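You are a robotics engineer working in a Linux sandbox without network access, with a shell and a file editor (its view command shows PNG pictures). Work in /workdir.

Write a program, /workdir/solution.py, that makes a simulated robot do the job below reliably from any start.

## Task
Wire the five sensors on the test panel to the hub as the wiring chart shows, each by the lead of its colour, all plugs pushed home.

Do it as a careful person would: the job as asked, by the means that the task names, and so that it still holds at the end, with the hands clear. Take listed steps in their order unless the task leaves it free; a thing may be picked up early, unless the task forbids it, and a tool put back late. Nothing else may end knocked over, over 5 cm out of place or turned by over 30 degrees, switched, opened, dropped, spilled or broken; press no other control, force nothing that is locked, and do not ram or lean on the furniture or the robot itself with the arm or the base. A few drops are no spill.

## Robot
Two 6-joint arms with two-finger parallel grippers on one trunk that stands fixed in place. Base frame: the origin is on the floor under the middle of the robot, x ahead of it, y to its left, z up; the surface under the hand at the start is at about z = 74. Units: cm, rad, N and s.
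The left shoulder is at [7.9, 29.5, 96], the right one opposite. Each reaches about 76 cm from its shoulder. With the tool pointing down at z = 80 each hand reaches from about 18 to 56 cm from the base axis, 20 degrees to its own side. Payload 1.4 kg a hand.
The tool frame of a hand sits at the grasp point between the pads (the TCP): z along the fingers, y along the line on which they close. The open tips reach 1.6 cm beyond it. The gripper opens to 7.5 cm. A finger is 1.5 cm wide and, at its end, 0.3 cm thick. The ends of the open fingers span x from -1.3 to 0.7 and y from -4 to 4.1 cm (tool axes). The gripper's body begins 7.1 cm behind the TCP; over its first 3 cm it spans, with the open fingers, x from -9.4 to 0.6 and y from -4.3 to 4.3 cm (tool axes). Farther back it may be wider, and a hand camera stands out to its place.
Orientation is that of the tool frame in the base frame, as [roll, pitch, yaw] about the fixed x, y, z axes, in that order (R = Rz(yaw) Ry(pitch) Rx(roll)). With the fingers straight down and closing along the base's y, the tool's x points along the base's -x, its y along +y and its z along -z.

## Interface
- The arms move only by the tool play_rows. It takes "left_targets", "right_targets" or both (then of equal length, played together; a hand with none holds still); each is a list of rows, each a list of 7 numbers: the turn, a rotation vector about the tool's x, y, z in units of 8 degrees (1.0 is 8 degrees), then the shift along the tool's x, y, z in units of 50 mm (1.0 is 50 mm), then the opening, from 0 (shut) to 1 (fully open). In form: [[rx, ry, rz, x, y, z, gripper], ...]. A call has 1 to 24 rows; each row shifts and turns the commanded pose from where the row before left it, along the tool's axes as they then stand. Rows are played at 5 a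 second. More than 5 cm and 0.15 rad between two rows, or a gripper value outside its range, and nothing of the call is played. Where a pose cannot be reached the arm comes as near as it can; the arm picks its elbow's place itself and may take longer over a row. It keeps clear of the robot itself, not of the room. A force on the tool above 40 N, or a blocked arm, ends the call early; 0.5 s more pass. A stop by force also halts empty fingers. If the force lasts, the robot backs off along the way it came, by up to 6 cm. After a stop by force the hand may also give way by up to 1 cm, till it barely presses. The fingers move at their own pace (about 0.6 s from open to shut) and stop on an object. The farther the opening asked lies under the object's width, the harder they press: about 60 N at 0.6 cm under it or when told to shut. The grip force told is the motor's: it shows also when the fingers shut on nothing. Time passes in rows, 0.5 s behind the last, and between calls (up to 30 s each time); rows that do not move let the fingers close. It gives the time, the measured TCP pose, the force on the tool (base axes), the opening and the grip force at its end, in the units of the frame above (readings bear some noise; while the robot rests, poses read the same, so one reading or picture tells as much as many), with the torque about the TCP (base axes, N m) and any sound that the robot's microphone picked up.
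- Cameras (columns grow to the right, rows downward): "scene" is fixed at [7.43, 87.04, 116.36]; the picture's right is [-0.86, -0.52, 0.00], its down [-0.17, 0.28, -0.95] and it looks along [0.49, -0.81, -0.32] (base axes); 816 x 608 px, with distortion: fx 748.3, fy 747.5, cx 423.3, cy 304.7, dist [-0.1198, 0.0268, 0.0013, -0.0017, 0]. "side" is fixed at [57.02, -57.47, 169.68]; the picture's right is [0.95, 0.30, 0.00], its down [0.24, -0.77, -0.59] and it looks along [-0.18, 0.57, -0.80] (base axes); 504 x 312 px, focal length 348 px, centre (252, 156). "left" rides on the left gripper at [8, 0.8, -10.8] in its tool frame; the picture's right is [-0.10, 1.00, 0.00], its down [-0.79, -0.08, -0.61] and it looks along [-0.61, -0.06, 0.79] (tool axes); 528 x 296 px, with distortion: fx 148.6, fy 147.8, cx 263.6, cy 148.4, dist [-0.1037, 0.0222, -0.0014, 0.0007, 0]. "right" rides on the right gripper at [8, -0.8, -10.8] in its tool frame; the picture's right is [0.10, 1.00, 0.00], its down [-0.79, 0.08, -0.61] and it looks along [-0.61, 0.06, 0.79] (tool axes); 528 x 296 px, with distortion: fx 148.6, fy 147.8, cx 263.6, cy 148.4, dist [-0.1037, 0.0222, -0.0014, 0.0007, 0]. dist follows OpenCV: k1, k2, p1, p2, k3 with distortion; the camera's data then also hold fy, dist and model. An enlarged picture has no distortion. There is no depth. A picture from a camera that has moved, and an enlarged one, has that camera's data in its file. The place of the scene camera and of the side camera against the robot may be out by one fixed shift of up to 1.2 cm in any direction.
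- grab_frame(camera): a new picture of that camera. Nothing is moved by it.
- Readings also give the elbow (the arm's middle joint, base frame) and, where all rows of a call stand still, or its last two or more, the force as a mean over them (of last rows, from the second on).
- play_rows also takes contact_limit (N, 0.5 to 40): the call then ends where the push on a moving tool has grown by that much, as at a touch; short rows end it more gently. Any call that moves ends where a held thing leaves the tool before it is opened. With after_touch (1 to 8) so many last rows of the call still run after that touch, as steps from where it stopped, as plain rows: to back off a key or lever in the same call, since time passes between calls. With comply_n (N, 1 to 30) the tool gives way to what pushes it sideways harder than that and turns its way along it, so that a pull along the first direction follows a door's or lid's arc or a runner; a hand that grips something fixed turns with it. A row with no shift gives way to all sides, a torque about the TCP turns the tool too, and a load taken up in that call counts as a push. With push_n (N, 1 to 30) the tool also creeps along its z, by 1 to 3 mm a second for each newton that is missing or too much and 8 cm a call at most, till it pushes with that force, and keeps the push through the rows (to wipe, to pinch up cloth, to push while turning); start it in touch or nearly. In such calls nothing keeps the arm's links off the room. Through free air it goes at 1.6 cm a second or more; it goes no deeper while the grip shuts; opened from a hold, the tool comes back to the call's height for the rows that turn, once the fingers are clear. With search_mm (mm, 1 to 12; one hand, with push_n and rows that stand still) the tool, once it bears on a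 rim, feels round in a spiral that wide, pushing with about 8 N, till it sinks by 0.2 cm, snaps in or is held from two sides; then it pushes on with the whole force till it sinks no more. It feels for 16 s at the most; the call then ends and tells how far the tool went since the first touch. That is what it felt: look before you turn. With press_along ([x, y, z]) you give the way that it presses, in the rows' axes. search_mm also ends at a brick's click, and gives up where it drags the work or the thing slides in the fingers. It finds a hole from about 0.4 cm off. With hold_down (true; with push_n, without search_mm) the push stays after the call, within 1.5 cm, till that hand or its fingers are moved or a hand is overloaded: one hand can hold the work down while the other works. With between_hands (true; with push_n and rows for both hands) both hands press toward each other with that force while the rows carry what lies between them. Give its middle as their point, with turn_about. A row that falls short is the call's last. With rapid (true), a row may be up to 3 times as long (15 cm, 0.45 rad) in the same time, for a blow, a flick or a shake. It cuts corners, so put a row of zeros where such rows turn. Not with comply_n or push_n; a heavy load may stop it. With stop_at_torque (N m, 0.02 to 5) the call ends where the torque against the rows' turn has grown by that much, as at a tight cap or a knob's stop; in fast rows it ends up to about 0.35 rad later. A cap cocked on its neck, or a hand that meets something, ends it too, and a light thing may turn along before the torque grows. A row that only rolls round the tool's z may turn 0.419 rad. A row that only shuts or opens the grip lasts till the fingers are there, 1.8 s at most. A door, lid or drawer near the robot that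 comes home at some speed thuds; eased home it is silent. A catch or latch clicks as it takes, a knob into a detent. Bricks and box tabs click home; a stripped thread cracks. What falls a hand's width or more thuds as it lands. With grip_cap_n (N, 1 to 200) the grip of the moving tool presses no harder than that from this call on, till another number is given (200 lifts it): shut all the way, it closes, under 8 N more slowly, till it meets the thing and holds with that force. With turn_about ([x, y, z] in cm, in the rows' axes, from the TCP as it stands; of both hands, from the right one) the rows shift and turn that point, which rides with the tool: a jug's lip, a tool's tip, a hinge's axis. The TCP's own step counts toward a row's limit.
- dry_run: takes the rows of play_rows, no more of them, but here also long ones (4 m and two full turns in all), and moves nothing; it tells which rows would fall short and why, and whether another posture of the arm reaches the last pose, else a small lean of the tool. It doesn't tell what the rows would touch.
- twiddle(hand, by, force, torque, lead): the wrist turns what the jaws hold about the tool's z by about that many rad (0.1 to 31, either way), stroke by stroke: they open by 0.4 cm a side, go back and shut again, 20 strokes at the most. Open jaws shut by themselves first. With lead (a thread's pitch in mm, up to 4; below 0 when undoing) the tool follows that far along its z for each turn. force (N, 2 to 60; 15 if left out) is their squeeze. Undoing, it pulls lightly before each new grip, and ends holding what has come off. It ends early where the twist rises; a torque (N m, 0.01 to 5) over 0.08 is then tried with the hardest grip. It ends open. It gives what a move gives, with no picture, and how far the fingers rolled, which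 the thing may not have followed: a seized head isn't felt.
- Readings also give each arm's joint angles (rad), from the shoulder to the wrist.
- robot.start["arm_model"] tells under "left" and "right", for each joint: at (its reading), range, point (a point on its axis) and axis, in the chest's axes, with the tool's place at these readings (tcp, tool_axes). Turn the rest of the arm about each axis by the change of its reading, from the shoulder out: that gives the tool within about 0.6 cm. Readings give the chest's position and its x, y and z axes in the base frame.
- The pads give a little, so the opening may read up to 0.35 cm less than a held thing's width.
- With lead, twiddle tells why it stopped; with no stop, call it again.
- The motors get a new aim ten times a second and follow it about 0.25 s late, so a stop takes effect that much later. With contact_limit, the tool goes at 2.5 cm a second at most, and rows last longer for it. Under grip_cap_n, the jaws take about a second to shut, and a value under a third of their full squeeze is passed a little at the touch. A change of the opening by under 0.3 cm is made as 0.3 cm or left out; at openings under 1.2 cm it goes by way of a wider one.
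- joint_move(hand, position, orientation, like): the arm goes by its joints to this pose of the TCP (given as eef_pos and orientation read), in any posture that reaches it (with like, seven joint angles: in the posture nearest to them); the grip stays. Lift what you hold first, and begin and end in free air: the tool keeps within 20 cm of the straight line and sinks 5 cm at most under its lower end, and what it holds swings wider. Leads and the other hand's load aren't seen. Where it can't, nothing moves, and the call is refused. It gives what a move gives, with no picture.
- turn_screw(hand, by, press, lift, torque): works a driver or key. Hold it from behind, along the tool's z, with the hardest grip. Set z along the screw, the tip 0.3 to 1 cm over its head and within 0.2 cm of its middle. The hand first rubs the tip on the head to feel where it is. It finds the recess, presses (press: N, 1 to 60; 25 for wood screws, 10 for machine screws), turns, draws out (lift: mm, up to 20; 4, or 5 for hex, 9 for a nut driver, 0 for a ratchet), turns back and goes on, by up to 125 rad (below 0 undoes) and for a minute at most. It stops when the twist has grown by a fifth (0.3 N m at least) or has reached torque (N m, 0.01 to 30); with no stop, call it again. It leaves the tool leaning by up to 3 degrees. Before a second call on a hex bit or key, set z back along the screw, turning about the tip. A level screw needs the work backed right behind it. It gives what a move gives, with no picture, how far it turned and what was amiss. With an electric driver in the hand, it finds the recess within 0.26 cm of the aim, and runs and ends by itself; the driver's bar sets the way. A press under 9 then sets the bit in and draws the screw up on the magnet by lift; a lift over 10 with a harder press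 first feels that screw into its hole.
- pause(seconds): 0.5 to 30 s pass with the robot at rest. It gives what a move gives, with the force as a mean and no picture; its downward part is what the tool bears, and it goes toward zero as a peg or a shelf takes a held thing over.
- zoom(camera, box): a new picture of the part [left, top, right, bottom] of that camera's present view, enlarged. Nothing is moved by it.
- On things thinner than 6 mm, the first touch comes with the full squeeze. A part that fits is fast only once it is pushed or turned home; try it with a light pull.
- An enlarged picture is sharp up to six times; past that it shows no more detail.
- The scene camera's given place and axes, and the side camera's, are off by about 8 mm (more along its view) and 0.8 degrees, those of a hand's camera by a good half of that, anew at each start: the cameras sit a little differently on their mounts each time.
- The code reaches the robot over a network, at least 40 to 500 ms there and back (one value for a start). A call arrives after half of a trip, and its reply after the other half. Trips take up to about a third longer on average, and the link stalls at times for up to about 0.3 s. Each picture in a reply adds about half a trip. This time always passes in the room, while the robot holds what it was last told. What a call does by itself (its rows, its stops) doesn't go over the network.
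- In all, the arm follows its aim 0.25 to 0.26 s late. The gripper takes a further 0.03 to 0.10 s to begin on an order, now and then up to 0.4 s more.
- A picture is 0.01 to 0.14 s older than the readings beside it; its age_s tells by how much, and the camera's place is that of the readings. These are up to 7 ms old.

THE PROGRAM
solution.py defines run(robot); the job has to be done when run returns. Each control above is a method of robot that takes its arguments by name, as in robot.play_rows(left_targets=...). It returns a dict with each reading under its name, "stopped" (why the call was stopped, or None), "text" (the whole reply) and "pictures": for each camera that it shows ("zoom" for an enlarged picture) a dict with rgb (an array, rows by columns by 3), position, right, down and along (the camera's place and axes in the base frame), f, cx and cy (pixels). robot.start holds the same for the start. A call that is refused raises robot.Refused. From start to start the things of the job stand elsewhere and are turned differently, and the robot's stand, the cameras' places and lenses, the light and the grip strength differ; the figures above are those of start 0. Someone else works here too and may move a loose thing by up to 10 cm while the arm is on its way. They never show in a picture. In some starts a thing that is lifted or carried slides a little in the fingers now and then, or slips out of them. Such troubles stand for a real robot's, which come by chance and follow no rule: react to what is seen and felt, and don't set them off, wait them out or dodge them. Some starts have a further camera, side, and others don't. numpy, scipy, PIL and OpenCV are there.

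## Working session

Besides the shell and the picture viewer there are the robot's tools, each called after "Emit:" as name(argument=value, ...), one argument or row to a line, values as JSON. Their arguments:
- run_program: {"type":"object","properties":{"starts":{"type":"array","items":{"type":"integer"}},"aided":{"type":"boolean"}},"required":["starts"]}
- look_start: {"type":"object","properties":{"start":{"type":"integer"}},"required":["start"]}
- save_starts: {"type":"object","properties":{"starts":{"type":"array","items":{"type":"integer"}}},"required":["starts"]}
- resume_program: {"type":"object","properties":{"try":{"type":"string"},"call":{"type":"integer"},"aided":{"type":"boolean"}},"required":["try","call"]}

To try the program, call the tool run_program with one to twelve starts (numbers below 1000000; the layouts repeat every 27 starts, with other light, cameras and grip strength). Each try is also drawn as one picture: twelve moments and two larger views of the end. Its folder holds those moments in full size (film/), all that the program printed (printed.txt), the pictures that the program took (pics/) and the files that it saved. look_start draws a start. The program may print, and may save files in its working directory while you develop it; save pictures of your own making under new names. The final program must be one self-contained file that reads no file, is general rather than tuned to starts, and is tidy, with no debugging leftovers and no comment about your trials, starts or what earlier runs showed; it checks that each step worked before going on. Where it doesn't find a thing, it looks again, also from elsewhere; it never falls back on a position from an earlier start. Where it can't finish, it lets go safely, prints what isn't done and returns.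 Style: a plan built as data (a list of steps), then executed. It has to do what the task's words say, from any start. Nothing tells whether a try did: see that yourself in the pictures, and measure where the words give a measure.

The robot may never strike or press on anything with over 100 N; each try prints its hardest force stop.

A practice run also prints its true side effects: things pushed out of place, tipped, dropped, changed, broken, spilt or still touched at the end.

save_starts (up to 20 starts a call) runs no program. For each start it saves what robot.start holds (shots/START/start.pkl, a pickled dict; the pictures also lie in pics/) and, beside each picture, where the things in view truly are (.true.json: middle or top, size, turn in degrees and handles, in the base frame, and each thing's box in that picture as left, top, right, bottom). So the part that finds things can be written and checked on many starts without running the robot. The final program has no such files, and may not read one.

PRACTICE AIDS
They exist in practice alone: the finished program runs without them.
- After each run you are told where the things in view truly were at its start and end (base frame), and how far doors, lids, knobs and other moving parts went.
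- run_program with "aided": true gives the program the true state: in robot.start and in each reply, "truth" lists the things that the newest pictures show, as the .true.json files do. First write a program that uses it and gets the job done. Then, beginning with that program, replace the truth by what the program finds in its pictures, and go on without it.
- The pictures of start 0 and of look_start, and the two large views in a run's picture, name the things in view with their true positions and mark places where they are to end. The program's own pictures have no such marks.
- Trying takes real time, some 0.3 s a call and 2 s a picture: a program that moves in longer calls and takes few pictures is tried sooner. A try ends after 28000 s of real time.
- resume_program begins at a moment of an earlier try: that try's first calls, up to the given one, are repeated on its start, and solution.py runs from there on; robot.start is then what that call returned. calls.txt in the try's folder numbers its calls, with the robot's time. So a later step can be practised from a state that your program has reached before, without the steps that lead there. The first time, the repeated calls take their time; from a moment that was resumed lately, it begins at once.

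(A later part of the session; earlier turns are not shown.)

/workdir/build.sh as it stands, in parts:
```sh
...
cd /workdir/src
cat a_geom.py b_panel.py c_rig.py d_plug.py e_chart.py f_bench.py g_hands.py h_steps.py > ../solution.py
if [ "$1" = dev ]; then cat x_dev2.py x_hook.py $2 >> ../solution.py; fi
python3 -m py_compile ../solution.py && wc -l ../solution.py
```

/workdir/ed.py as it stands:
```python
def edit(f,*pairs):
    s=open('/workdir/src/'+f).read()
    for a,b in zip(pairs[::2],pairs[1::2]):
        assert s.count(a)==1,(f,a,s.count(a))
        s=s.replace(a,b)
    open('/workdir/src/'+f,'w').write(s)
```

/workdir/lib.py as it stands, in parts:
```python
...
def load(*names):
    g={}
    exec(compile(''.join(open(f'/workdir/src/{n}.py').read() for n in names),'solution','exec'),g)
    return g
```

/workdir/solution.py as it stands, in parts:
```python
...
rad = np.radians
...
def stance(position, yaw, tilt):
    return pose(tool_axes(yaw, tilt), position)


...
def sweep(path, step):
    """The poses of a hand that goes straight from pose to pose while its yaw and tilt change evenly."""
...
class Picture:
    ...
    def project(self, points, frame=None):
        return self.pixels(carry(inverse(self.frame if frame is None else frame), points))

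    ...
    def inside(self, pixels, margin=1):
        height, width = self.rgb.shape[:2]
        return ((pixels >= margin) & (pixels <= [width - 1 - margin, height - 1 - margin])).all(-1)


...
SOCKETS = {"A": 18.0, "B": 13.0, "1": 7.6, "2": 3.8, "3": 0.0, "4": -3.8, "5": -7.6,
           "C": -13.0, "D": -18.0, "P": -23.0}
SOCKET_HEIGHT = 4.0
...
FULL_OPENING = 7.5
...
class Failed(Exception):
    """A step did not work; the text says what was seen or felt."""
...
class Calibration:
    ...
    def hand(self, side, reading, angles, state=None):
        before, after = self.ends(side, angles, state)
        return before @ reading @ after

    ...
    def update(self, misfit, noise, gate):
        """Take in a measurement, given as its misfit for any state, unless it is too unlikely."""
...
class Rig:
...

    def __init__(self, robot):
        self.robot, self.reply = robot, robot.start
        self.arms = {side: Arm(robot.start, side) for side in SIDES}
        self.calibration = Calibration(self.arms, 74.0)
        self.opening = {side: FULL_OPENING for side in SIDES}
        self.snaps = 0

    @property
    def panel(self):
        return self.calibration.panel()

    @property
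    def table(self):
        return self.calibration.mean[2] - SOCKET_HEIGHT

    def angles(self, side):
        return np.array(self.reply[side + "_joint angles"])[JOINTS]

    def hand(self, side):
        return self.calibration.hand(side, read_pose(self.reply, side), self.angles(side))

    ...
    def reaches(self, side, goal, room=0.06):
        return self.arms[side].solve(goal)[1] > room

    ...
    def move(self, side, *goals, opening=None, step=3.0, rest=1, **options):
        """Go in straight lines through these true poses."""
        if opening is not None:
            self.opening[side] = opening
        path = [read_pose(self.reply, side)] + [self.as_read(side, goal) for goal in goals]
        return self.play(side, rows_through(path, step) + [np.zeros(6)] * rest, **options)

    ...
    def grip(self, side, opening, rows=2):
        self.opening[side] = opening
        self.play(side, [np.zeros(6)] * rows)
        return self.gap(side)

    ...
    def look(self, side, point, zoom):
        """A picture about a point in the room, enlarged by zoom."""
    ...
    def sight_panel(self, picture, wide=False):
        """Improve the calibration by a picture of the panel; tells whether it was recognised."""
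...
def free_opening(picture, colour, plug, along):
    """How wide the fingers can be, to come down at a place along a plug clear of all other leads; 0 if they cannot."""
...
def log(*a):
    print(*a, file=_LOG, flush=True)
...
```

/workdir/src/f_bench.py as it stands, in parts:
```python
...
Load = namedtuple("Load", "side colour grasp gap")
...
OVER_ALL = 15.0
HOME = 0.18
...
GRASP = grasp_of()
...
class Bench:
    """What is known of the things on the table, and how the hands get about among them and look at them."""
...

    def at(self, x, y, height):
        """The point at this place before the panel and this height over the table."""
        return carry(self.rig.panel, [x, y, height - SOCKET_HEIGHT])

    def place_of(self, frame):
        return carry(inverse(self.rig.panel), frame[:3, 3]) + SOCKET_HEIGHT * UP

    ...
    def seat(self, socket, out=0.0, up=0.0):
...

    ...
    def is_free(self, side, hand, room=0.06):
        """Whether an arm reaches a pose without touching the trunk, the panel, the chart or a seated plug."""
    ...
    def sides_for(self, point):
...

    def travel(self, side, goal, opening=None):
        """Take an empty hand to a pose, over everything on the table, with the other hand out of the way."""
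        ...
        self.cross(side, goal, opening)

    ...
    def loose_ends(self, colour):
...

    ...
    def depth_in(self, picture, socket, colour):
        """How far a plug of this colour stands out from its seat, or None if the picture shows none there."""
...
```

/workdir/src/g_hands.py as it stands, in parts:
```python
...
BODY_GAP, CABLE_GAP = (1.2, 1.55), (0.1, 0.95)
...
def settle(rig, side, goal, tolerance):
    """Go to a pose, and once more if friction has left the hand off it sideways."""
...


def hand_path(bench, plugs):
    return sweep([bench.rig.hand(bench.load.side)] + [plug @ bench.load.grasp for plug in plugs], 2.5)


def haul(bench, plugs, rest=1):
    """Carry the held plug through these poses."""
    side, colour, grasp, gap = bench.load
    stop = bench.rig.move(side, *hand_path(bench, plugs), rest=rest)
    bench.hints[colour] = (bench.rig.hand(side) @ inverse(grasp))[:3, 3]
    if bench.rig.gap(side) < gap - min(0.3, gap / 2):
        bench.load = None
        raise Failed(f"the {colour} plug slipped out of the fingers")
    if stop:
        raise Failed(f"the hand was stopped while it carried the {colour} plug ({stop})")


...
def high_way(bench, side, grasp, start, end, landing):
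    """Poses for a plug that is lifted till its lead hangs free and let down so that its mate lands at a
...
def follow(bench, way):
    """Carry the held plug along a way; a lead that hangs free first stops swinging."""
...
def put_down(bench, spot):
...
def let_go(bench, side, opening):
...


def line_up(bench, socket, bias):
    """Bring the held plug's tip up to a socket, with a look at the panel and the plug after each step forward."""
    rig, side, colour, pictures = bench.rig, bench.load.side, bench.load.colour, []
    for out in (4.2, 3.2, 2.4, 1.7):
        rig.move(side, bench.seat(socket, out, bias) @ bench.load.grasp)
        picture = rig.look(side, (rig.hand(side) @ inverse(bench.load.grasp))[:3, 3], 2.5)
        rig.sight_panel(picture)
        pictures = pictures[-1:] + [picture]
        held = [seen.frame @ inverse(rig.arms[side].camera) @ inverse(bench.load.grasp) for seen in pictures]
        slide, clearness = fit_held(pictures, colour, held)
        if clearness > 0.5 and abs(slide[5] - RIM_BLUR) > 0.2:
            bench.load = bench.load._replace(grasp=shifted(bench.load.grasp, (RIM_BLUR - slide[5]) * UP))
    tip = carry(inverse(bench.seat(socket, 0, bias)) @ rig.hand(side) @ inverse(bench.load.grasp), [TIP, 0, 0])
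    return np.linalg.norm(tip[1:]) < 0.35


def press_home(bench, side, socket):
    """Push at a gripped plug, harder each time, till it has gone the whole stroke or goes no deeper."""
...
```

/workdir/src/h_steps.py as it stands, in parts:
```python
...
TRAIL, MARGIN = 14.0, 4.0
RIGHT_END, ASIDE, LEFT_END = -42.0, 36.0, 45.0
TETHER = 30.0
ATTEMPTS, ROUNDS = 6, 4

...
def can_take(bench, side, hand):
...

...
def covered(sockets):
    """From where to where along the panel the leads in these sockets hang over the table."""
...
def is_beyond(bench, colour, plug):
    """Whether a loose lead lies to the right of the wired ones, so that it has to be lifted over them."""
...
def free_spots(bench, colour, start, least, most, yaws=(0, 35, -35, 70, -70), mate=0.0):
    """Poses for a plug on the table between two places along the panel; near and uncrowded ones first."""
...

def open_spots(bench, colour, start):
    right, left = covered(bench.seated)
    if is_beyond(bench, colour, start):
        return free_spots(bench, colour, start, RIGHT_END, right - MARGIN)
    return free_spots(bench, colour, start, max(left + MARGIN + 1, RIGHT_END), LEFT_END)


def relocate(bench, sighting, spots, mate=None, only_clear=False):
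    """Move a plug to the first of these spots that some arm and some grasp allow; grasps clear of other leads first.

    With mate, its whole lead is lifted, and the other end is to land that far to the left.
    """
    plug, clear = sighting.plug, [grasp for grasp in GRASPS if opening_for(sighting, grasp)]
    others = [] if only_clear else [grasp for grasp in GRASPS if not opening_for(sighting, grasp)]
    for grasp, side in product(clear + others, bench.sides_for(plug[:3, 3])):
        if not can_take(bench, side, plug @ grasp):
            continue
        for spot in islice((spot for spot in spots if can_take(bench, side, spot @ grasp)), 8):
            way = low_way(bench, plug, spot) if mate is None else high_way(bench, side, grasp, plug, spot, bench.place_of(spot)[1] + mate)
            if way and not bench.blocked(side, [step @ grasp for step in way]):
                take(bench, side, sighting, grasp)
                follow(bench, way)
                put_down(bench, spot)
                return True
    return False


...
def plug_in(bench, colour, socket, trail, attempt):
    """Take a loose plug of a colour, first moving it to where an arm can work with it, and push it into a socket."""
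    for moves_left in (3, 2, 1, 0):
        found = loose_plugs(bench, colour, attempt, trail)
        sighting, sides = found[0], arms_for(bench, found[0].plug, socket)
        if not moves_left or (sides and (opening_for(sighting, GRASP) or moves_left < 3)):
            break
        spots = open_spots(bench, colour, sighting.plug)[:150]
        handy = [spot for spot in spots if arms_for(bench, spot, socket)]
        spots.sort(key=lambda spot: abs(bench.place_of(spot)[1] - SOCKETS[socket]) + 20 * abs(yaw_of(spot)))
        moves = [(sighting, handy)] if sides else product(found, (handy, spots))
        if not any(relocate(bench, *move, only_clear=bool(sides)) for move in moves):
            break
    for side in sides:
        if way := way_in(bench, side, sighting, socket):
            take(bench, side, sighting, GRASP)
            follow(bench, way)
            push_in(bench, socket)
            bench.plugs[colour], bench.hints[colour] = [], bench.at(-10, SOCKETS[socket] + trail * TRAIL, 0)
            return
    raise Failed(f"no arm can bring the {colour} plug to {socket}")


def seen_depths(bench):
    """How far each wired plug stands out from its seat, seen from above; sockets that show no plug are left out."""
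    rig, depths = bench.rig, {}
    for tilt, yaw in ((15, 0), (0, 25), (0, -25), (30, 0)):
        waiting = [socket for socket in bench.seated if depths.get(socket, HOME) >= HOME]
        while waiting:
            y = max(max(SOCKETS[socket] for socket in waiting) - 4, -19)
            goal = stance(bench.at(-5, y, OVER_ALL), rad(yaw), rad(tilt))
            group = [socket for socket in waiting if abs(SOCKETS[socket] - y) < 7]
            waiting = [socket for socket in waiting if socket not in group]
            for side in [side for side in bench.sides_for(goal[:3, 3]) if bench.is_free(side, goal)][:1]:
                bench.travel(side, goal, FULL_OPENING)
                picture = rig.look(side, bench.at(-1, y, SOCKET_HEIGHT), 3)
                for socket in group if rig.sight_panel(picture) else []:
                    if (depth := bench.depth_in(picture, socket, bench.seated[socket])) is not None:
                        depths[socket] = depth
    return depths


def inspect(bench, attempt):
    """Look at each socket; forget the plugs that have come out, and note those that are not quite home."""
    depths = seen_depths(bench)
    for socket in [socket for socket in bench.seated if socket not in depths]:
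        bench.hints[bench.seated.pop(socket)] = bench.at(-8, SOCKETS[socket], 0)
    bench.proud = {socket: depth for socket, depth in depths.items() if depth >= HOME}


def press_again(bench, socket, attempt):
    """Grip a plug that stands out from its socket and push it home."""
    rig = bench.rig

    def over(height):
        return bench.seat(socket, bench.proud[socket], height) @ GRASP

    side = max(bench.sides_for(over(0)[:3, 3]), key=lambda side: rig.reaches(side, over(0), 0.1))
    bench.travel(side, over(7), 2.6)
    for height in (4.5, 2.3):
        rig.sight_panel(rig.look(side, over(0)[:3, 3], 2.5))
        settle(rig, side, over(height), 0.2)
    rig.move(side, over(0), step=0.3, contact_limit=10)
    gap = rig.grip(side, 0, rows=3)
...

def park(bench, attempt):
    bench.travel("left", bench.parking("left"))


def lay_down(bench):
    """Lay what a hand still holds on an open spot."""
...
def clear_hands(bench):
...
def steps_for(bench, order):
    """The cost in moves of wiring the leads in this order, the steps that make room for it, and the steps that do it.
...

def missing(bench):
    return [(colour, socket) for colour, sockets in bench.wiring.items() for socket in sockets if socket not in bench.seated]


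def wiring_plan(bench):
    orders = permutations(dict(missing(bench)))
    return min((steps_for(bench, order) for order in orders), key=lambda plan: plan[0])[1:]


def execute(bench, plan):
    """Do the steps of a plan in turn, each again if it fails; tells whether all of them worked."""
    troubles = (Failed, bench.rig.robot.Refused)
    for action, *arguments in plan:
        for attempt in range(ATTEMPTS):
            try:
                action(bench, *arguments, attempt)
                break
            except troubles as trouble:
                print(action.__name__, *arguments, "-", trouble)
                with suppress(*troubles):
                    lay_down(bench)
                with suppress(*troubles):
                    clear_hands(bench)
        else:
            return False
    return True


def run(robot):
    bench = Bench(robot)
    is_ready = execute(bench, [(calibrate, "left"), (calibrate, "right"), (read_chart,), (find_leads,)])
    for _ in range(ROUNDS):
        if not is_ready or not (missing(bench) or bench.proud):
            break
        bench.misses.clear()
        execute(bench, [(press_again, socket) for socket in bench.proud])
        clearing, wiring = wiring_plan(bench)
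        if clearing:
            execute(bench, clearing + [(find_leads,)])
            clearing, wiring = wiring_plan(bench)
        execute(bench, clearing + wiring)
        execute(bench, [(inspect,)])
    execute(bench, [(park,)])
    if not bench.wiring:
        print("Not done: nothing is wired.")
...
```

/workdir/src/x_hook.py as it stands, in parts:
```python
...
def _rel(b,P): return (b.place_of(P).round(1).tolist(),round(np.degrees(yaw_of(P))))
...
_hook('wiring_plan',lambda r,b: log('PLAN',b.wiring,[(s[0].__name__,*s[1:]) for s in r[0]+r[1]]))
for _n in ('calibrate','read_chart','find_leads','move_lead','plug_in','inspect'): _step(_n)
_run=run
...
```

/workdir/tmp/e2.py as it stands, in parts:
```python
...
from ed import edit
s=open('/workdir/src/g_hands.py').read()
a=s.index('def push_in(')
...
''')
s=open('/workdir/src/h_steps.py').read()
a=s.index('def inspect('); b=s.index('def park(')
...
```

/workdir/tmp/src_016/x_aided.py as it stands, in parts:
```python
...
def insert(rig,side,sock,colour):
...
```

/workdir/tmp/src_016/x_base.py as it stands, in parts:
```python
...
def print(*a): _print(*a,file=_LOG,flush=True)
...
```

```bash
cd /workdir && cat > tmp/e3.py <<'E'
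import sys; sys.path.insert(0,'/workdir')
from ed import edit
edit('g_hands.py',
'''def hand_path(bench, plugs):
    return sweep([bench.rig.hand(bench.load.side)] + [plug @ bench.load.grasp for plug in plugs], 2.5)


def haul(bench, plugs, rest=1):
    """Carry the held plug through these poses."""
    side, colour, grasp, gap = bench.load
    stop = bench.rig.move(side, *hand_path(bench, plugs), rest=rest)
''','''def haul(bench, plugs, rest=1):
    """Carry the held plug through these poses."""
    side, colour, grasp, gap = bench.load
    stop = bench.rig.move(side, *sweep([bench.rig.hand(side)] + [plug @ grasp for plug in plugs], 2.5), rest=rest)
''',
'''        rig.move(side, bench.seat(socket, out, bias) @ bench.load.grasp)
        picture''','''        haul(bench, [bench.seat(socket, out, bias)])
        picture''')
open('/workdir/src/g_hands.py','a').write('''

def grip_seated(bench, socket):
    """Grip the plug in a socket; tells with which hand."""
    rig = bench.rig

    def over(height):
        return bench.seat(socket, bench.proud.get(socket, 0), height) @ GRASP

    side = max(bench.sides_for(over(0)[:3, 3]), key=lambda side: rig.reaches(side, over(0), 0.1))
    bench.travel(side, over(7), 2.6)
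    for height in (4.5, 2.3):
        rig.sight_panel(rig.look(side, over(0)[:3, 3], 2.5))
        settle(rig, side, over(height), 0.2)
    rig.move(side, over(0), step=0.3, contact_limit=10)
    gap = rig.grip(side, 0, rows=3)
    if not BODY_GAP[0] < gap < BODY_GAP[1]:
        raise Failed(f"the fingers closed to {gap:.1f} cm on the plug in {socket}")
    return side
''')
s=open('/workdir/src/h_steps.py').read()
a=s.index('def seen_depths('); b=s.index('def park(')
s=s[:a]+'''def seen_depths(bench):
    """How far the right plug stands out from each socket, seen from above; sockets that show none are left out."""
    rig, colours, depths = bench.rig, bench.wanted, {}
    for tilt, yaw in ((15, 0), (0, 25), (0, -25), (30, 0)):
        waiting = [socket for socket in SOCKETS if depths.get(socket, HOME) >= HOME]
        while waiting:
            y = max(SOCKETS[waiting[0]] - 4, -19)
            goal = stance(bench.at(-5, y, OVER_ALL), rad(yaw), rad(tilt))
            group = [socket for socket in waiting if abs(SOCKETS[socket] - y) < 7]
            waiting = waiting[len(group):]
            for side in [side for side in bench.sides_for(goal[:3, 3]) if bench.is_free(side, goal)][:1]:
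                bench.travel(side, goal, FULL_OPENING)
                picture = rig.look(side, bench.at(-1, y, SOCKET_HEIGHT), 3)
                for socket in group if rig.sight_panel(picture) else []:
                    if (depth := bench.depth_in(picture, socket, colours[socket])) is not None:
                        depths[socket] = depth
    return depths


def inspect(bench, attempt):
    """Look which sockets hold their plugs, and which of those are not quite home."""
    depths = seen_depths(bench)
    for socket in [socket for socket in bench.seated if socket not in depths]:
        bench.hints[bench.seated.pop(socket)] = bench.at(-8, SOCKETS[socket], 0)
    bench.seated.update({socket: bench.wanted[socket] for socket in depths})
    bench.proud = {socket: depth for socket, depth in depths.items() if depth >= HOME}


def press_again(bench, socket, attempt):
    side = grip_seated(bench, socket)
    press_home(bench, side, socket)
    let_go(bench, side, 2.4)


def unplug(bench, colour, attempt):
    """Pull out the one wired end of a lead, lift the lead free and lay it down in the open."""
    for socket in [socket for socket in bench.wiring[colour] if socket in bench.seated and bench.loose_ends(colour)]:
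        side, mouth = grip_seated(bench, socket), bench.seat(socket, 5)
        bench.load = Load(side, bench.seated.pop(socket), GRASP, bench.rig.gap(side))
        haul(bench, [mouth])
        spots = [spot for spot in open_spots(bench, colour, mouth)[:40] if can_take(bench, side, spot @ GRASP)]
        for spot in spots[:8]:
            if way := high_way(bench, side, GRASP, mouth, spot, bench.place_of(spot)[1] + 6):
                follow(bench, way)
                return put_down(bench, spot)
        lay_down(bench)


'''+s[b:]
a=s.index('def missing(')
s=s[:a]+'''def wiring_plan(bench):
    orders = permutations(colour for colour in bench.wiring if bench.loose_ends(colour))
    return min((steps_for(bench, order) for order in orders), key=lambda plan: plan[0])[1:]


def execute(bench, plan, attempts=4):
    """Do the steps of a plan in turn, each again if it fails; returns the steps that are left undone."""
    troubles = (Failed, bench.rig.robot.Refused)
    for done, (action, *arguments) in enumerate(plan):
        for attempt in range(attempts):
            try:
                action(bench, *arguments, attempt)
                break
            except troubles as trouble:
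                print(action.__name__, *arguments, "-", trouble)
                with suppress(*troubles):
                    lay_down(bench)
                with suppress(*troubles):
                    clear_hands(bench)
        else:
            return plan[done:]
    return []


def wire(bench):
    """Plan, wire and inspect; what is still amiss then is planned anew."""
    undone = []
    for _ in range(ROUNDS):
        bench.misses.clear()
        execute(bench, [(press_again, socket) for socket in bench.proud] + [(unplug, step[1]) for step in undone[:1]])
        clearing, wiring = wiring_plan(bench)
        if clearing:
            execute(bench, clearing + [(find_leads,)])
            clearing, wiring = wiring_plan(bench)
        undone = execute(bench, clearing + wiring)
        execute(bench, [(inspect,)])
        if len(bench.seated) == len(SOCKETS) and not bench.proud:
            return


def run(robot):
    bench = Bench(robot)
    if not execute(bench, [(calibrate, "left"), (calibrate, "right"), (read_chart,), (find_leads,)], attempts=6):
        wire(bench)
    execute(bench, [(park,)])
    for socket in SOCKETS:
        if socket not in bench.seated:
            print(f"Not done: socket {socket} is not wired.")
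        elif socket in bench.proud:
            print(f"Not done: the plug in socket {socket} is not quite home.")
'''
a=s.index('def open_spots('); b=s.index('def relocate(')
s=s[:a]+'''def open_spots(bench, colour, start):
    """Spots for a plug beside the wired leads; if its mate is wired, also in the gaps between those."""
    def is_bare(spot):
        in_view = bench.overview.inside(bench.overview.project(spot[:3, 3]), 20)
        return in_view and min(free_opening(bench.overview, colour, spot, along) for along in (-1.5, 1)) > 2.5

    right, left = covered(bench.seated)
    if is_beyond(bench, colour, start):
        return free_spots(bench, colour, start, RIGHT_END, right - MARGIN)
    edge = max(left + MARGIN + 1, RIGHT_END)
    beside = free_spots(bench, colour, start, edge, LEFT_END)[:150]
    if bench.loose_ends(colour) == 2:
        return beside
    gaps = list(islice(filter(is_bare, free_spots(bench, colour, start, RIGHT_END, edge)), 100))
    is_under_others = colour != list(bench.seated.values())[-1]
    return gaps + beside if is_under_others else beside + gaps


'''+s[b:]
open('/workdir/src/h_steps.py','w').write(s)
edit('h_steps.py','ATTEMPTS, ROUNDS = 6, 4','ROUNDS = 5',
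'open_spots(bench, colour, sighting.plug)[:150]','open_spots(bench, colour, sighting.plug)')
edit('f_bench.py','''    def at(self, x, y, height):''','''    @property
    def wanted(self):
        """The colour that the chart asks for in each socket."""
        return {socket: colour for colour, sockets in self.wiring.items() for socket in sockets}

    def at(self, x, y, height):''')
edit('x_hook.py',"'plug_in','inspect')","'plug_in','inspect','unplug','press_again')")
E
python3 tmp/e3.py && cat > src/x_stress.py <<'E'
_haul=haul
_CNT=[0]; MAXFAIL=14
def haul(bench,plugs,rest=1):
    rig,side=bench.rig,bench.load.side
    rng=np.random.default_rng(int(sum(rig.robot.start['left_eef_pos'])*100))
    picks=rng.choice(np.arange(1,14),2,replace=False); fr=rng.uniform(.2,1.1,2)
    path=sweep([rig.hand(side)]+[p@bench.load.grasp for p in plugs],2.5)
    if len(path)>5:
        _CNT[0]+=1
        for k,f in zip(picks,fr):
            if k==_CNT[0]:
                n=int(f*len(path))+1; rig.move(side,*path[:n])
                log('   SABOTAGE slip at',_rel(bench,rig.hand(side)))
                rig.grip(side,3); rig.grip(side,0,rows=3)
                if path[n:]: rig.move(side,*path[n:])
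                return _haul(bench,plugs[-1:],rest)
    return _haul(bench,plugs,rest)
E
./build.sh dev x_stress.py && python3 -m pyflakes solution.py 2>/dev/null | head; sed -n '/^def plug_in/,/^def seen_depths/p' src/h_steps.py
```

```text
1731 ../solution.py
def plug_in(bench, colour, socket, trail, attempt):
    """Take a loose plug of a colour, first moving it to where an arm can work with it, and push it into a socket."""
    for moves_left in (3, 2, 1, 0):
        found = loose_plugs(bench, colour, attempt, trail)
        sighting, sides = found[0], arms_for(bench, found[0].plug, socket)
        if not moves_left or (sides and (opening_for(sighting, GRASP) or moves_left < 3)):
            break
        spots = open_spots(bench, colour, sighting.plug)
        handy = [spot for spot in spots if arms_for(bench, spot, socket)]
        spots.sort(key=lambda spot: abs(bench.place_of(spot)[1] - SOCKETS[socket]) + 20 * abs(yaw_of(spot)))
        moves = [(sighting, handy)] if sides else product(found, (handy, spots))
        if not any(relocate(bench, *move, only_clear=bool(sides)) for move in moves):
            break
    for side in sides:
        if way := way_in(bench, side, sighting, socket):
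            take(bench, side, sighting, GRASP)
            follow(bench, way)
            push_in(bench, socket)
            bench.plugs[colour], bench.hints[colour] = [], bench.at(-10, SOCKETS[socket] + trail * TRAIL, 0)
            return
    raise Failed(f"no arm can bring the {colour} plug to {socket}")


def seen_depths(bench):
```

```bash
cd /workdir && ls && wc -l src/*.py && cat build.sh && cat src/x_stress.py 2>/dev/null || cat x_stress.py
```

```text
__pycache__
brief.py
build.sh
data.py
ed.py
fitmodel.py
lib.py
mont.py
out.txt
pics
plotlay.py
runs
shots
show.py
solution.py
src
start0
t_black.py
t_body.py
t_c6.py
t_cal.py
t_chart.py
t_d.py
t_find.py
t_free.py
t_g.py
t_g2.py
t_g3.py
t_held.py
t_insp.py
t_insp2.py
t_insp3.py
t_k.py
t_lay.py
t_lay2.py
t_lined.py
t_mate.py
t_panel.py
t_pitch.py
t_pitch2.py
t_pitch3.py
t_plan.py
t_plan2.py
t_plan3.py
t_plan4.py
t_plan5.py
t_pre.py
t_press.py
t_reach.py
t_reach2.py
t_run.py
t_snap.py
t_teth.py
t_tilt.py
t_tips.py
t_z.py
tmp
   155 src/a_geom.py
   124 src/b_panel.py
   276 src/c_rig.py
   209 src/d_plug.py
    63 src/e_chart.py
   200 src/f_bench.py
   215 src/g_hands.py
   361 src/h_steps.py
    74 src/x_aided.py
    59 src/x_base.py
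    48 src/x_dev.py
    36 src/x_dev2.py
    25 src/x_exp1.py
     9 src/x_exp2.py
    17 src/x_exp3.py
    27 src/x_exp4.py
    75 src/x_hook.py
    17 src/x_stress.py
  1990 total
#!/bin/bash
cd /workdir/src
cat a_geom.py b_panel.py c_rig.py d_plug.py e_chart.py f_bench.py g_hands.py h_steps.py > ../solution.py
if [ "$1" = dev ]; then cat x_dev2.py x_hook.py $2 >> ../solution.py; fi
python3 -m py_compile ../solution.py && wc -l ../solution.py
_haul=haul
_CNT=[0]; MAXFAIL=14
def haul(bench,plugs,rest=1):
    rig,side=bench.rig,bench.load.side
    rng=np.random.default_rng(int(sum(rig.robot.start['left_eef_pos'])*100))
    picks=rng.choice(np.arange(1,14),2,replace=False); fr=rng.uniform(.2,1.1,2)
    path=sweep([rig.hand(side)]+[p@bench.load.grasp for p in plugs],2.5)
    if len(path)>5:
        _CNT[0]+=1
        for k,f in zip(picks,fr):
            if k==_CNT[0]:
                n=int(f*len(path))+1; rig.move(side,*path[:n])
                log('   SABOTAGE slip at',_rel(bench,rig.hand(side)))
                rig.grip(side,3); rig.grip(side,0,rows=3)
                if path[n:]: rig.move(side,*path[n:])
                return _haul(bench,plugs[-1:],rest)
    return _haul(bench,plugs,rest)
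```

```bash
cd /workdir && cat src/h_steps.py
```

```text
GRASPS = [grasp_of(rad(tilt), along, rad(yaw)) for along in (0, 1.6, -3, -6)
          for tilt, yaw in ((38, 0), (25, 0), (15, 0), (15, 180), (38, -22), (38, 22), (25, -22), (25, 22))]
TRAIL, MARGIN = 14.0, 4.0
RIGHT_END, ASIDE, LEFT_END = -42.0, 36.0, 45.0
TETHER = 30.0
ROUNDS = 5


def calibrate(bench, side, attempt):
    """Find where a hand truly is, by its own fingertips and by several views of the panel."""
    rig, sign = bench.rig, SIDES[side]
    rig.move(side, stance([34 - 2 * attempt, (34 + 3 * attempt) * sign, rig.table + 16], 0, rad(-10)))
    if not rig.find_fingertips(side) and attempt < 2:
        raise Failed(f"the {side} camera does not show its fingertips clearly")
    bench.travel(side, stance([36 - attempt, (10 - 8 * (attempt % 3)) * sign, rig.table + 18], rad(-20 * sign), rad(45)), 1.5)
    if not rig.sight_panel(rig.look(side, rig.panel[:3, 3], 2), wide=True):
        raise Failed(f"the {side} camera does not find the panel")
    sighted = 0
    for x, y, height, yaw, tilt in ((-13, 0, 11, 0, 45), (-11, 20, 10, -35, 38), (-12, 12, 10, 10, 38)):
        rig.move(side, stance(bench.at(x, y * sign, height), rad(yaw * sign), rad(tilt)))
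        sighted += rig.sight_panel(rig.look(side, rig.panel[:3, 3], 2))
    if sighted < 2:
        raise Failed(f"the {side} camera's views of the panel do not agree")


def read_chart(bench, attempt):
    rig, side = bench.rig, list(SIDES)[attempt % 2]
    sign, shift = SIDES[side], attempt // 2
    bench.travel(side, stance(bench.at(-9 - 2 * shift, (7 - 5 * shift) * sign - 2.5, 27 + 2 * shift), rad(-12 * sign), rad(60)), FULL_OPENING)
    wide = rig.look(side, bench.at(18, -2.5, 12), 1.5)
    white = wide.smooth.min(2) > 0.8 * np.percentile(wide.smooth.min(2), 98)
    parts = ndimage.label(white)[0]
    middle = np.argwhere(parts == np.bincount(parts[white]).argmax()).mean(0)[::-1]
    for zoom in (2.6, 1.9):
        picture = rig.look(side, carry(wide.frame, 40 * wide.rays(middle)), zoom)
        chart, colours = find_chart(picture) or (None, None)
        columns = [read_column(picture, chart, signs) for signs in COLUMNS] if colours else [None]
        if all(columns):
            bench.chart, bench.wiring = chart, dict(zip(colours, zip(*columns)))
            return
    raise Failed("the wiring chart cannot be read")


def find_leads(bench, attempt):
    found = {colour: [] for colour in COLOURS if bench.loose_ends(colour)}
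    for x, y in STATIONS:
        wanted = [colour for colour in found if len(found[colour]) < bench.loose_ends(colour)]
        picture = bench.look_down(bench.at(x - 3 * attempt, y, 0)) if wanted else None
        for colour in wanted if picture else []:
            bench.note(found[colour], bench.sightings(picture, colour))
        if all(found.values()) and (x, y) in STATIONS[4:]:
            break
    for colour in found:
        if not found[colour]:
            raise Failed(f"the {colour} lead is not to be seen")
        bench.remember(colour, found[colour])


def mate_side(bench, sighting):
    """How far to the left of a plug the other end of its lead lies."""
    return sum(carry(inverse(sighting.plug), mate[:3, 3])[1] for mate in bench.others(sighting.plug, [sighting.colour]))


def loose_plugs(bench, colour, attempt, trail=1):
    """The plugs of a lead. First comes the one laid down last, or else the one whose mate will trail on
    its left (trail 1) or its right (-1); in later attempts each in turn."""
    found = sorted(bench.search(colour), key=lambda sighting: -trail * mate_side(bench, sighting))
    if colour in bench.laid:
        found.sort(key=lambda sighting: np.linalg.norm((sighting.plug - bench.laid[colour])[:2, 3]) > 3)
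    return found[::-1] if attempt // 2 % 2 else found


def can_take(bench, side, hand):
    return not has_missed(bench, hand) and bench.is_free(side, hand) and bench.is_free(side, shifted(hand, 7 * UP))


def arms_for(bench, plug, socket):
    """The arms that can take a plug where it lies and push it into a socket; one that is not cramped first."""
    seat = bench.seat(socket) @ GRASP
    sides = [side for side in bench.sides_for(plug[:3, 3] + seat[:3, 3])
             if bench.rig.reaches(side, seat, 0.1) and can_take(bench, side, plug @ GRASP)]
    return sorted(sides, key=lambda side: not all(bench.rig.reaches(side, hand, 0.25) for hand in (seat, plug @ GRASP)))


def covered(sockets):
    """From where to where along the panel the leads in these sockets hang over the table."""
    places = [SOCKETS[socket] for socket in sockets]
    return (min(places), max(places)) if places else (-np.inf, -np.inf)


def is_beyond(bench, colour, plug):
    """Whether a loose lead lies to the right of the wired ones, so that it has to be lifted over them."""
    return bench.loose_ends(colour) == 2 and bench.place_of(plug)[1] < covered(bench.seated)[0]


def free_spots(bench, colour, start, least, most, yaws=(0, 35, -35, 70, -70), mate=0.0):
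    """Poses for a plug on the table between two places along the panel; near and uncrowded ones first."""
    others = [carry(plug, [[x, 0, 0] for x in (3, -2, -7, -12)]) for plug in bench.others(start)]
    tethers = [bench.seat(socket)[:3, 3] for socket in bench.seated if bench.seated[socket] == colour]

    def cost(spot):
        lead = carry(spot, [[3, 0, 0], [-3, 0, 0], [-10, mate / 2, 0], [0, mate, 0]])
        room = min([np.linalg.norm(points[:, None] - lead, axis=2).min() for points in others] + [np.inf])
        strain = sum(max(0, np.linalg.norm(spot[:3, 3] - tether) - 19) for tether in tethers)
        return np.linalg.norm(spot[:3, 3] - start[:3, 3]) + 40 * ramp(room, 7, 1) + 12 * abs(yaw_of(spot)) + 10 * strain

    spots = [bench.lying(x, y, yaw=rad(yaw)) for x in (-8, -11, -14) for y in np.arange(least, most, 2.5) for yaw in yaws]
    return sorted((spot for spot in spots if all(np.linalg.norm(spot[:3, 3] - tether) < TETHER for tether in tethers)), key=cost)


def open_spots(bench, colour, start):
    """Spots for a plug beside the wired leads; if its mate is wired, also in the gaps between those."""
    def is_bare(spot):
        in_view = bench.overview.inside(bench.overview.project(spot[:3, 3]), 20)
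        return in_view and min(free_opening(bench.overview, colour, spot, along) for along in (-1.5, 1)) > 2.5

    right, left = covered(bench.seated)
    if is_beyond(bench, colour, start):
        return free_spots(bench, colour, start, RIGHT_END, right - MARGIN)
    edge = max(left + MARGIN + 1, RIGHT_END)
    beside = free_spots(bench, colour, start, edge, LEFT_END)[:150]
    if bench.loose_ends(colour) == 2:
        return beside
    gaps = list(islice(filter(is_bare, free_spots(bench, colour, start, RIGHT_END, edge)), 100))
    is_under_others = colour != list(bench.seated.values())[-1]
    return gaps + beside if is_under_others else beside + gaps


def relocate(bench, sighting, spots, mate=None, only_clear=False):
    """Move a plug to the first of these spots that some arm and some grasp allow; grasps clear of other leads first.

    With mate, its whole lead is lifted, and the other end is to land that far to the left.
    """
    plug, clear = sighting.plug, [grasp for grasp in GRASPS if opening_for(sighting, grasp)]
    others = [] if only_clear else [grasp for grasp in GRASPS if not opening_for(sighting, grasp)]
    for grasp, side in product(clear + others, bench.sides_for(plug[:3, 3])):
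        if not can_take(bench, side, plug @ grasp):
            continue
        for spot in islice((spot for spot in spots if can_take(bench, side, spot @ grasp)), 8):
            way = low_way(bench, plug, spot) if mate is None else high_way(bench, side, grasp, plug, spot, bench.place_of(spot)[1] + mate)
            if way and not bench.blocked(side, [step @ grasp for step in way]):
                take(bench, side, sighting, grasp)
                follow(bench, way)
                put_down(bench, spot)
                return True
    return False


def move_lead(bench, colour, least, most, attempt):
    """Lift a lead clear of all the others and lay it down between two places along the panel."""
    def lift(sighting, only_clear):
        mate = np.copysign(6, mate_side(bench, sighting))
        spots = free_spots(bench, colour, sighting.plug, least - min(mate, 0), most - max(mate, 0), (0, 20, -20), mate)
        return relocate(bench, sighting, spots, mate, only_clear)

    for _ in range(4):
        found = loose_plugs(bench, colour, attempt)
        if all(least - 5 < bench.place_of(plug)[1] < most + 3 and not is_behind(bench, plug) for _, plug, _ in found):
            return
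        if any(lift(sighting, only_clear) for only_clear in (True, False) for sighting in found):
            del bench.laid[colour]
            continue
        side = bench.sides_for(bench.at(0, least, 0))[0]
        sighting = max(found, key=lambda sighting: SIDES[side] * sighting.plug[1, 3])
        y = bench.place_of(sighting.plug)[1]
        spots = free_spots(bench, colour, sighting.plug, y - 10, y + 10)
        if not relocate(bench, sighting, [spot for spot in spots if bench.rig.reaches(side, spot @ GRASP, 0.3)]):
            break
    raise Failed(f"the {colour} lead cannot be moved")


def way_in(bench, side, sighting, socket):
    """The way of a plug to a socket; its lead is lifted free if its mate would be dragged among the wired ones."""
    colour, plug, mouth, left = *sighting[:2], bench.seat(socket, 4), covered([socket, *bench.seated])[1]
    high = filter(None, (high_way(bench, side, GRASP, plug, mouth, left + room) for room in (11, 9, 7, 4, 0)))
    if is_beyond(bench, colour, plug):
        return next(high, None)
    is_askew = abs(bench.yaw_of(plug)) > rad(50) or (bench.others(plug, [colour]) and mate_side(bench, sighting) < 2)
    low = low_way(bench, plug, mouth)
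    return next(high, low) if bench.seated and bench.loose_ends(colour) == 2 and is_askew else low


def plug_in(bench, colour, socket, trail, attempt):
    """Take a loose plug of a colour, first moving it to where an arm can work with it, and push it into a socket."""
    for moves_left in (3, 2, 1, 0):
        found = loose_plugs(bench, colour, attempt, trail)
        sighting, sides = found[0], arms_for(bench, found[0].plug, socket)
        if not moves_left or (sides and (opening_for(sighting, GRASP) or moves_left < 3)):
            break
        spots = open_spots(bench, colour, sighting.plug)
        handy = [spot for spot in spots if arms_for(bench, spot, socket)]
        spots.sort(key=lambda spot: abs(bench.place_of(spot)[1] - SOCKETS[socket]) + 20 * abs(yaw_of(spot)))
        moves = [(sighting, handy)] if sides else product(found, (handy, spots))
        if not any(relocate(bench, *move, only_clear=bool(sides)) for move in moves):
            break
    for side in sides:
        if way := way_in(bench, side, sighting, socket):
            take(bench, side, sighting, GRASP)
            follow(bench, way)
            push_in(bench, socket)
            bench.plugs[colour], bench.hints[colour] = [], bench.at(-10, SOCKETS[socket] + trail * TRAIL, 0)
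            return
    raise Failed(f"no arm can bring the {colour} plug to {socket}")


def seen_depths(bench):
    """How far the right plug stands out from each socket, seen from above; sockets that show none are left out."""
    rig, colours, depths = bench.rig, bench.wanted, {}
    for tilt, yaw in ((15, 0), (0, 25), (0, -25), (30, 0)):
        waiting = [socket for socket in SOCKETS if depths.get(socket, HOME) >= HOME]
        while waiting:
            y = max(SOCKETS[waiting[0]] - 4, -19)
            goal = stance(bench.at(-5, y, OVER_ALL), rad(yaw), rad(tilt))
            group = [socket for socket in waiting if abs(SOCKETS[socket] - y) < 7]
            waiting = waiting[len(group):]
            for side in [side for side in bench.sides_for(goal[:3, 3]) if bench.is_free(side, goal)][:1]:
                bench.travel(side, goal, FULL_OPENING)
                picture = rig.look(side, bench.at(-1, y, SOCKET_HEIGHT), 3)
                for socket in group if rig.sight_panel(picture) else []:
                    if (depth := bench.depth_in(picture, socket, colours[socket])) is not None:
                        depths[socket] = depth
    return depths


def inspect(bench, attempt):
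    """Look which sockets hold their plugs, and which of those are not quite home."""
    depths = seen_depths(bench)
    for socket in [socket for socket in bench.seated if socket not in depths]:
        bench.hints[bench.seated.pop(socket)] = bench.at(-8, SOCKETS[socket], 0)
    bench.seated.update({socket: bench.wanted[socket] for socket in depths})
    bench.proud = {socket: depth for socket, depth in depths.items() if depth >= HOME}


def press_again(bench, socket, attempt):
    side = grip_seated(bench, socket)
    press_home(bench, side, socket)
    let_go(bench, side, 2.4)


def unplug(bench, colour, attempt):
    """Pull out the one wired end of a lead, lift the lead free and lay it down in the open."""
    for socket in [socket for socket in bench.wiring[colour] if socket in bench.seated and bench.loose_ends(colour)]:
        side, mouth = grip_seated(bench, socket), bench.seat(socket, 5)
        bench.load = Load(side, bench.seated.pop(socket), GRASP, bench.rig.gap(side))
        haul(bench, [mouth])
        spots = [spot for spot in open_spots(bench, colour, mouth)[:40] if can_take(bench, side, spot @ GRASP)]
        for spot in spots[:8]:
            if way := high_way(bench, side, GRASP, mouth, spot, bench.place_of(spot)[1] + 6):
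                follow(bench, way)
                return put_down(bench, spot)
        lay_down(bench)


def park(bench, attempt):
    bench.travel("left", bench.parking("left"))


def lay_down(bench):
    """Lay what a hand still holds on an open spot."""
    if bench.load:
        side, colour, grasp, _ = bench.load
        here = bench.rig.hand(side) @ inverse(grasp)
        spots = open_spots(bench, colour, here)
        spot = next((spot for spot in spots if can_take(bench, side, spot @ grasp)), bench.lying(-10, bench.place_of(here)[1]))
        haul(bench, low_way(bench, here, spot))
        put_down(bench, spot)


def clear_hands(bench):
    bench.load = None
    for side in SIDES:
        if bench.rig.opening[side] == 0 or bench.place_of(bench.rig.hand(side))[2] < 8:
            let_go(bench, side, max(bench.rig.opening[side], bench.rig.gap(side) + 0.8, 2.4))


def steps_for(bench, order):
    """The cost in moves of wiring the leads in this order, the steps that make room for it, and the steps that do it.

    A wired lead hangs over the table, so each next lead, and the plug that trails while the first
    is put in, has to lie to the left of those.
    """
    clearing, wiring, cost, sockets = [], [], 0.0, list(bench.seated)
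    for colour in order:
        right, left = covered(sockets)
        empty = sorted(set(bench.wiring[colour]) - set(bench.seated), key=SOCKETS.get)
        places = [bench.place_of(plug)[1] for plug in bench.plugs[colour]]
        is_loose, behind = len(empty) == 2 and places, any(is_behind(bench, plug) for plug in bench.plugs[colour])
        if is_loose and np.mean(places) < right + 2:
            cost += 1 + (left - right) / 6
            if max(places) > right - 2 or behind:
                clearing.append((move_lead, colour, right - 21, right - MARGIN - 1))
                cost += 1
        elif is_loose and min(places) < left - MARGIN:
            clearing.append((move_lead, colour, ASIDE, LEFT_END + 6))
            cost += 5 + 10 * sum(step[2] == ASIDE for step in clearing[:-1])
        elif is_loose and (min(places) < left + MARGIN - 1 or behind):
            least = max(left + MARGIN + 4, np.mean(places) - 8)
            clearing.append((move_lead, colour, least, least + 16))
            cost += 1
        trail = -1 if not sockets and places and max(places) < SOCKETS[empty[0]] + 6.5 else 1
        if trail < 0 or SOCKETS[empty[0]] + TRAIL < left + MARGIN + 2:
            empty.reverse()
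            cost += 30 * (SOCKETS[empty[0]] + TRAIL < left + MARGIN)
        cost += 30 * (not sockets and covered(empty)[0] > covered(sum(bench.wiring.values(), ()))[0])
        wiring += [(plug_in, colour, socket, trail) for socket in empty]
        sockets += empty
    return cost, clearing, wiring


def wiring_plan(bench):
    orders = permutations(colour for colour in bench.wiring if bench.loose_ends(colour))
    return min((steps_for(bench, order) for order in orders), key=lambda plan: plan[0])[1:]


def execute(bench, plan, attempts=4):
    """Do the steps of a plan in turn, each again if it fails; returns the steps that are left undone."""
    troubles = (Failed, bench.rig.robot.Refused)
    for done, (action, *arguments) in enumerate(plan):
        for attempt in range(attempts):
            try:
                action(bench, *arguments, attempt)
                break
            except troubles as trouble:
                print(action.__name__, *arguments, "-", trouble)
                with suppress(*troubles):
                    lay_down(bench)
                with suppress(*troubles):
                    clear_hands(bench)
        else:
            return plan[done:]
    return []


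def wire(bench):
    """Plan, wire and inspect; what is still amiss then is planned anew."""
    undone = []
    for _ in range(ROUNDS):
        bench.misses.clear()
        execute(bench, [(press_again, socket) for socket in bench.proud] + [(unplug, step[1]) for step in undone[:1]])
        clearing, wiring = wiring_plan(bench)
        if clearing:
            execute(bench, clearing + [(find_leads,)])
            clearing, wiring = wiring_plan(bench)
        undone = execute(bench, clearing + wiring)
        execute(bench, [(inspect,)])
        if len(bench.seated) == len(SOCKETS) and not bench.proud:
            return


def run(robot):
    bench = Bench(robot)
    if not execute(bench, [(calibrate, "left"), (calibrate, "right"), (read_chart,), (find_leads,)], attempts=6):
        wire(bench)
    execute(bench, [(park,)])
    for socket in SOCKETS:
        if socket not in bench.seated:
            print(f"Not done: socket {socket} is not wired.")
        elif socket in bench.proud:
            print(f"Not done: the plug in socket {socket} is not quite home.")
```

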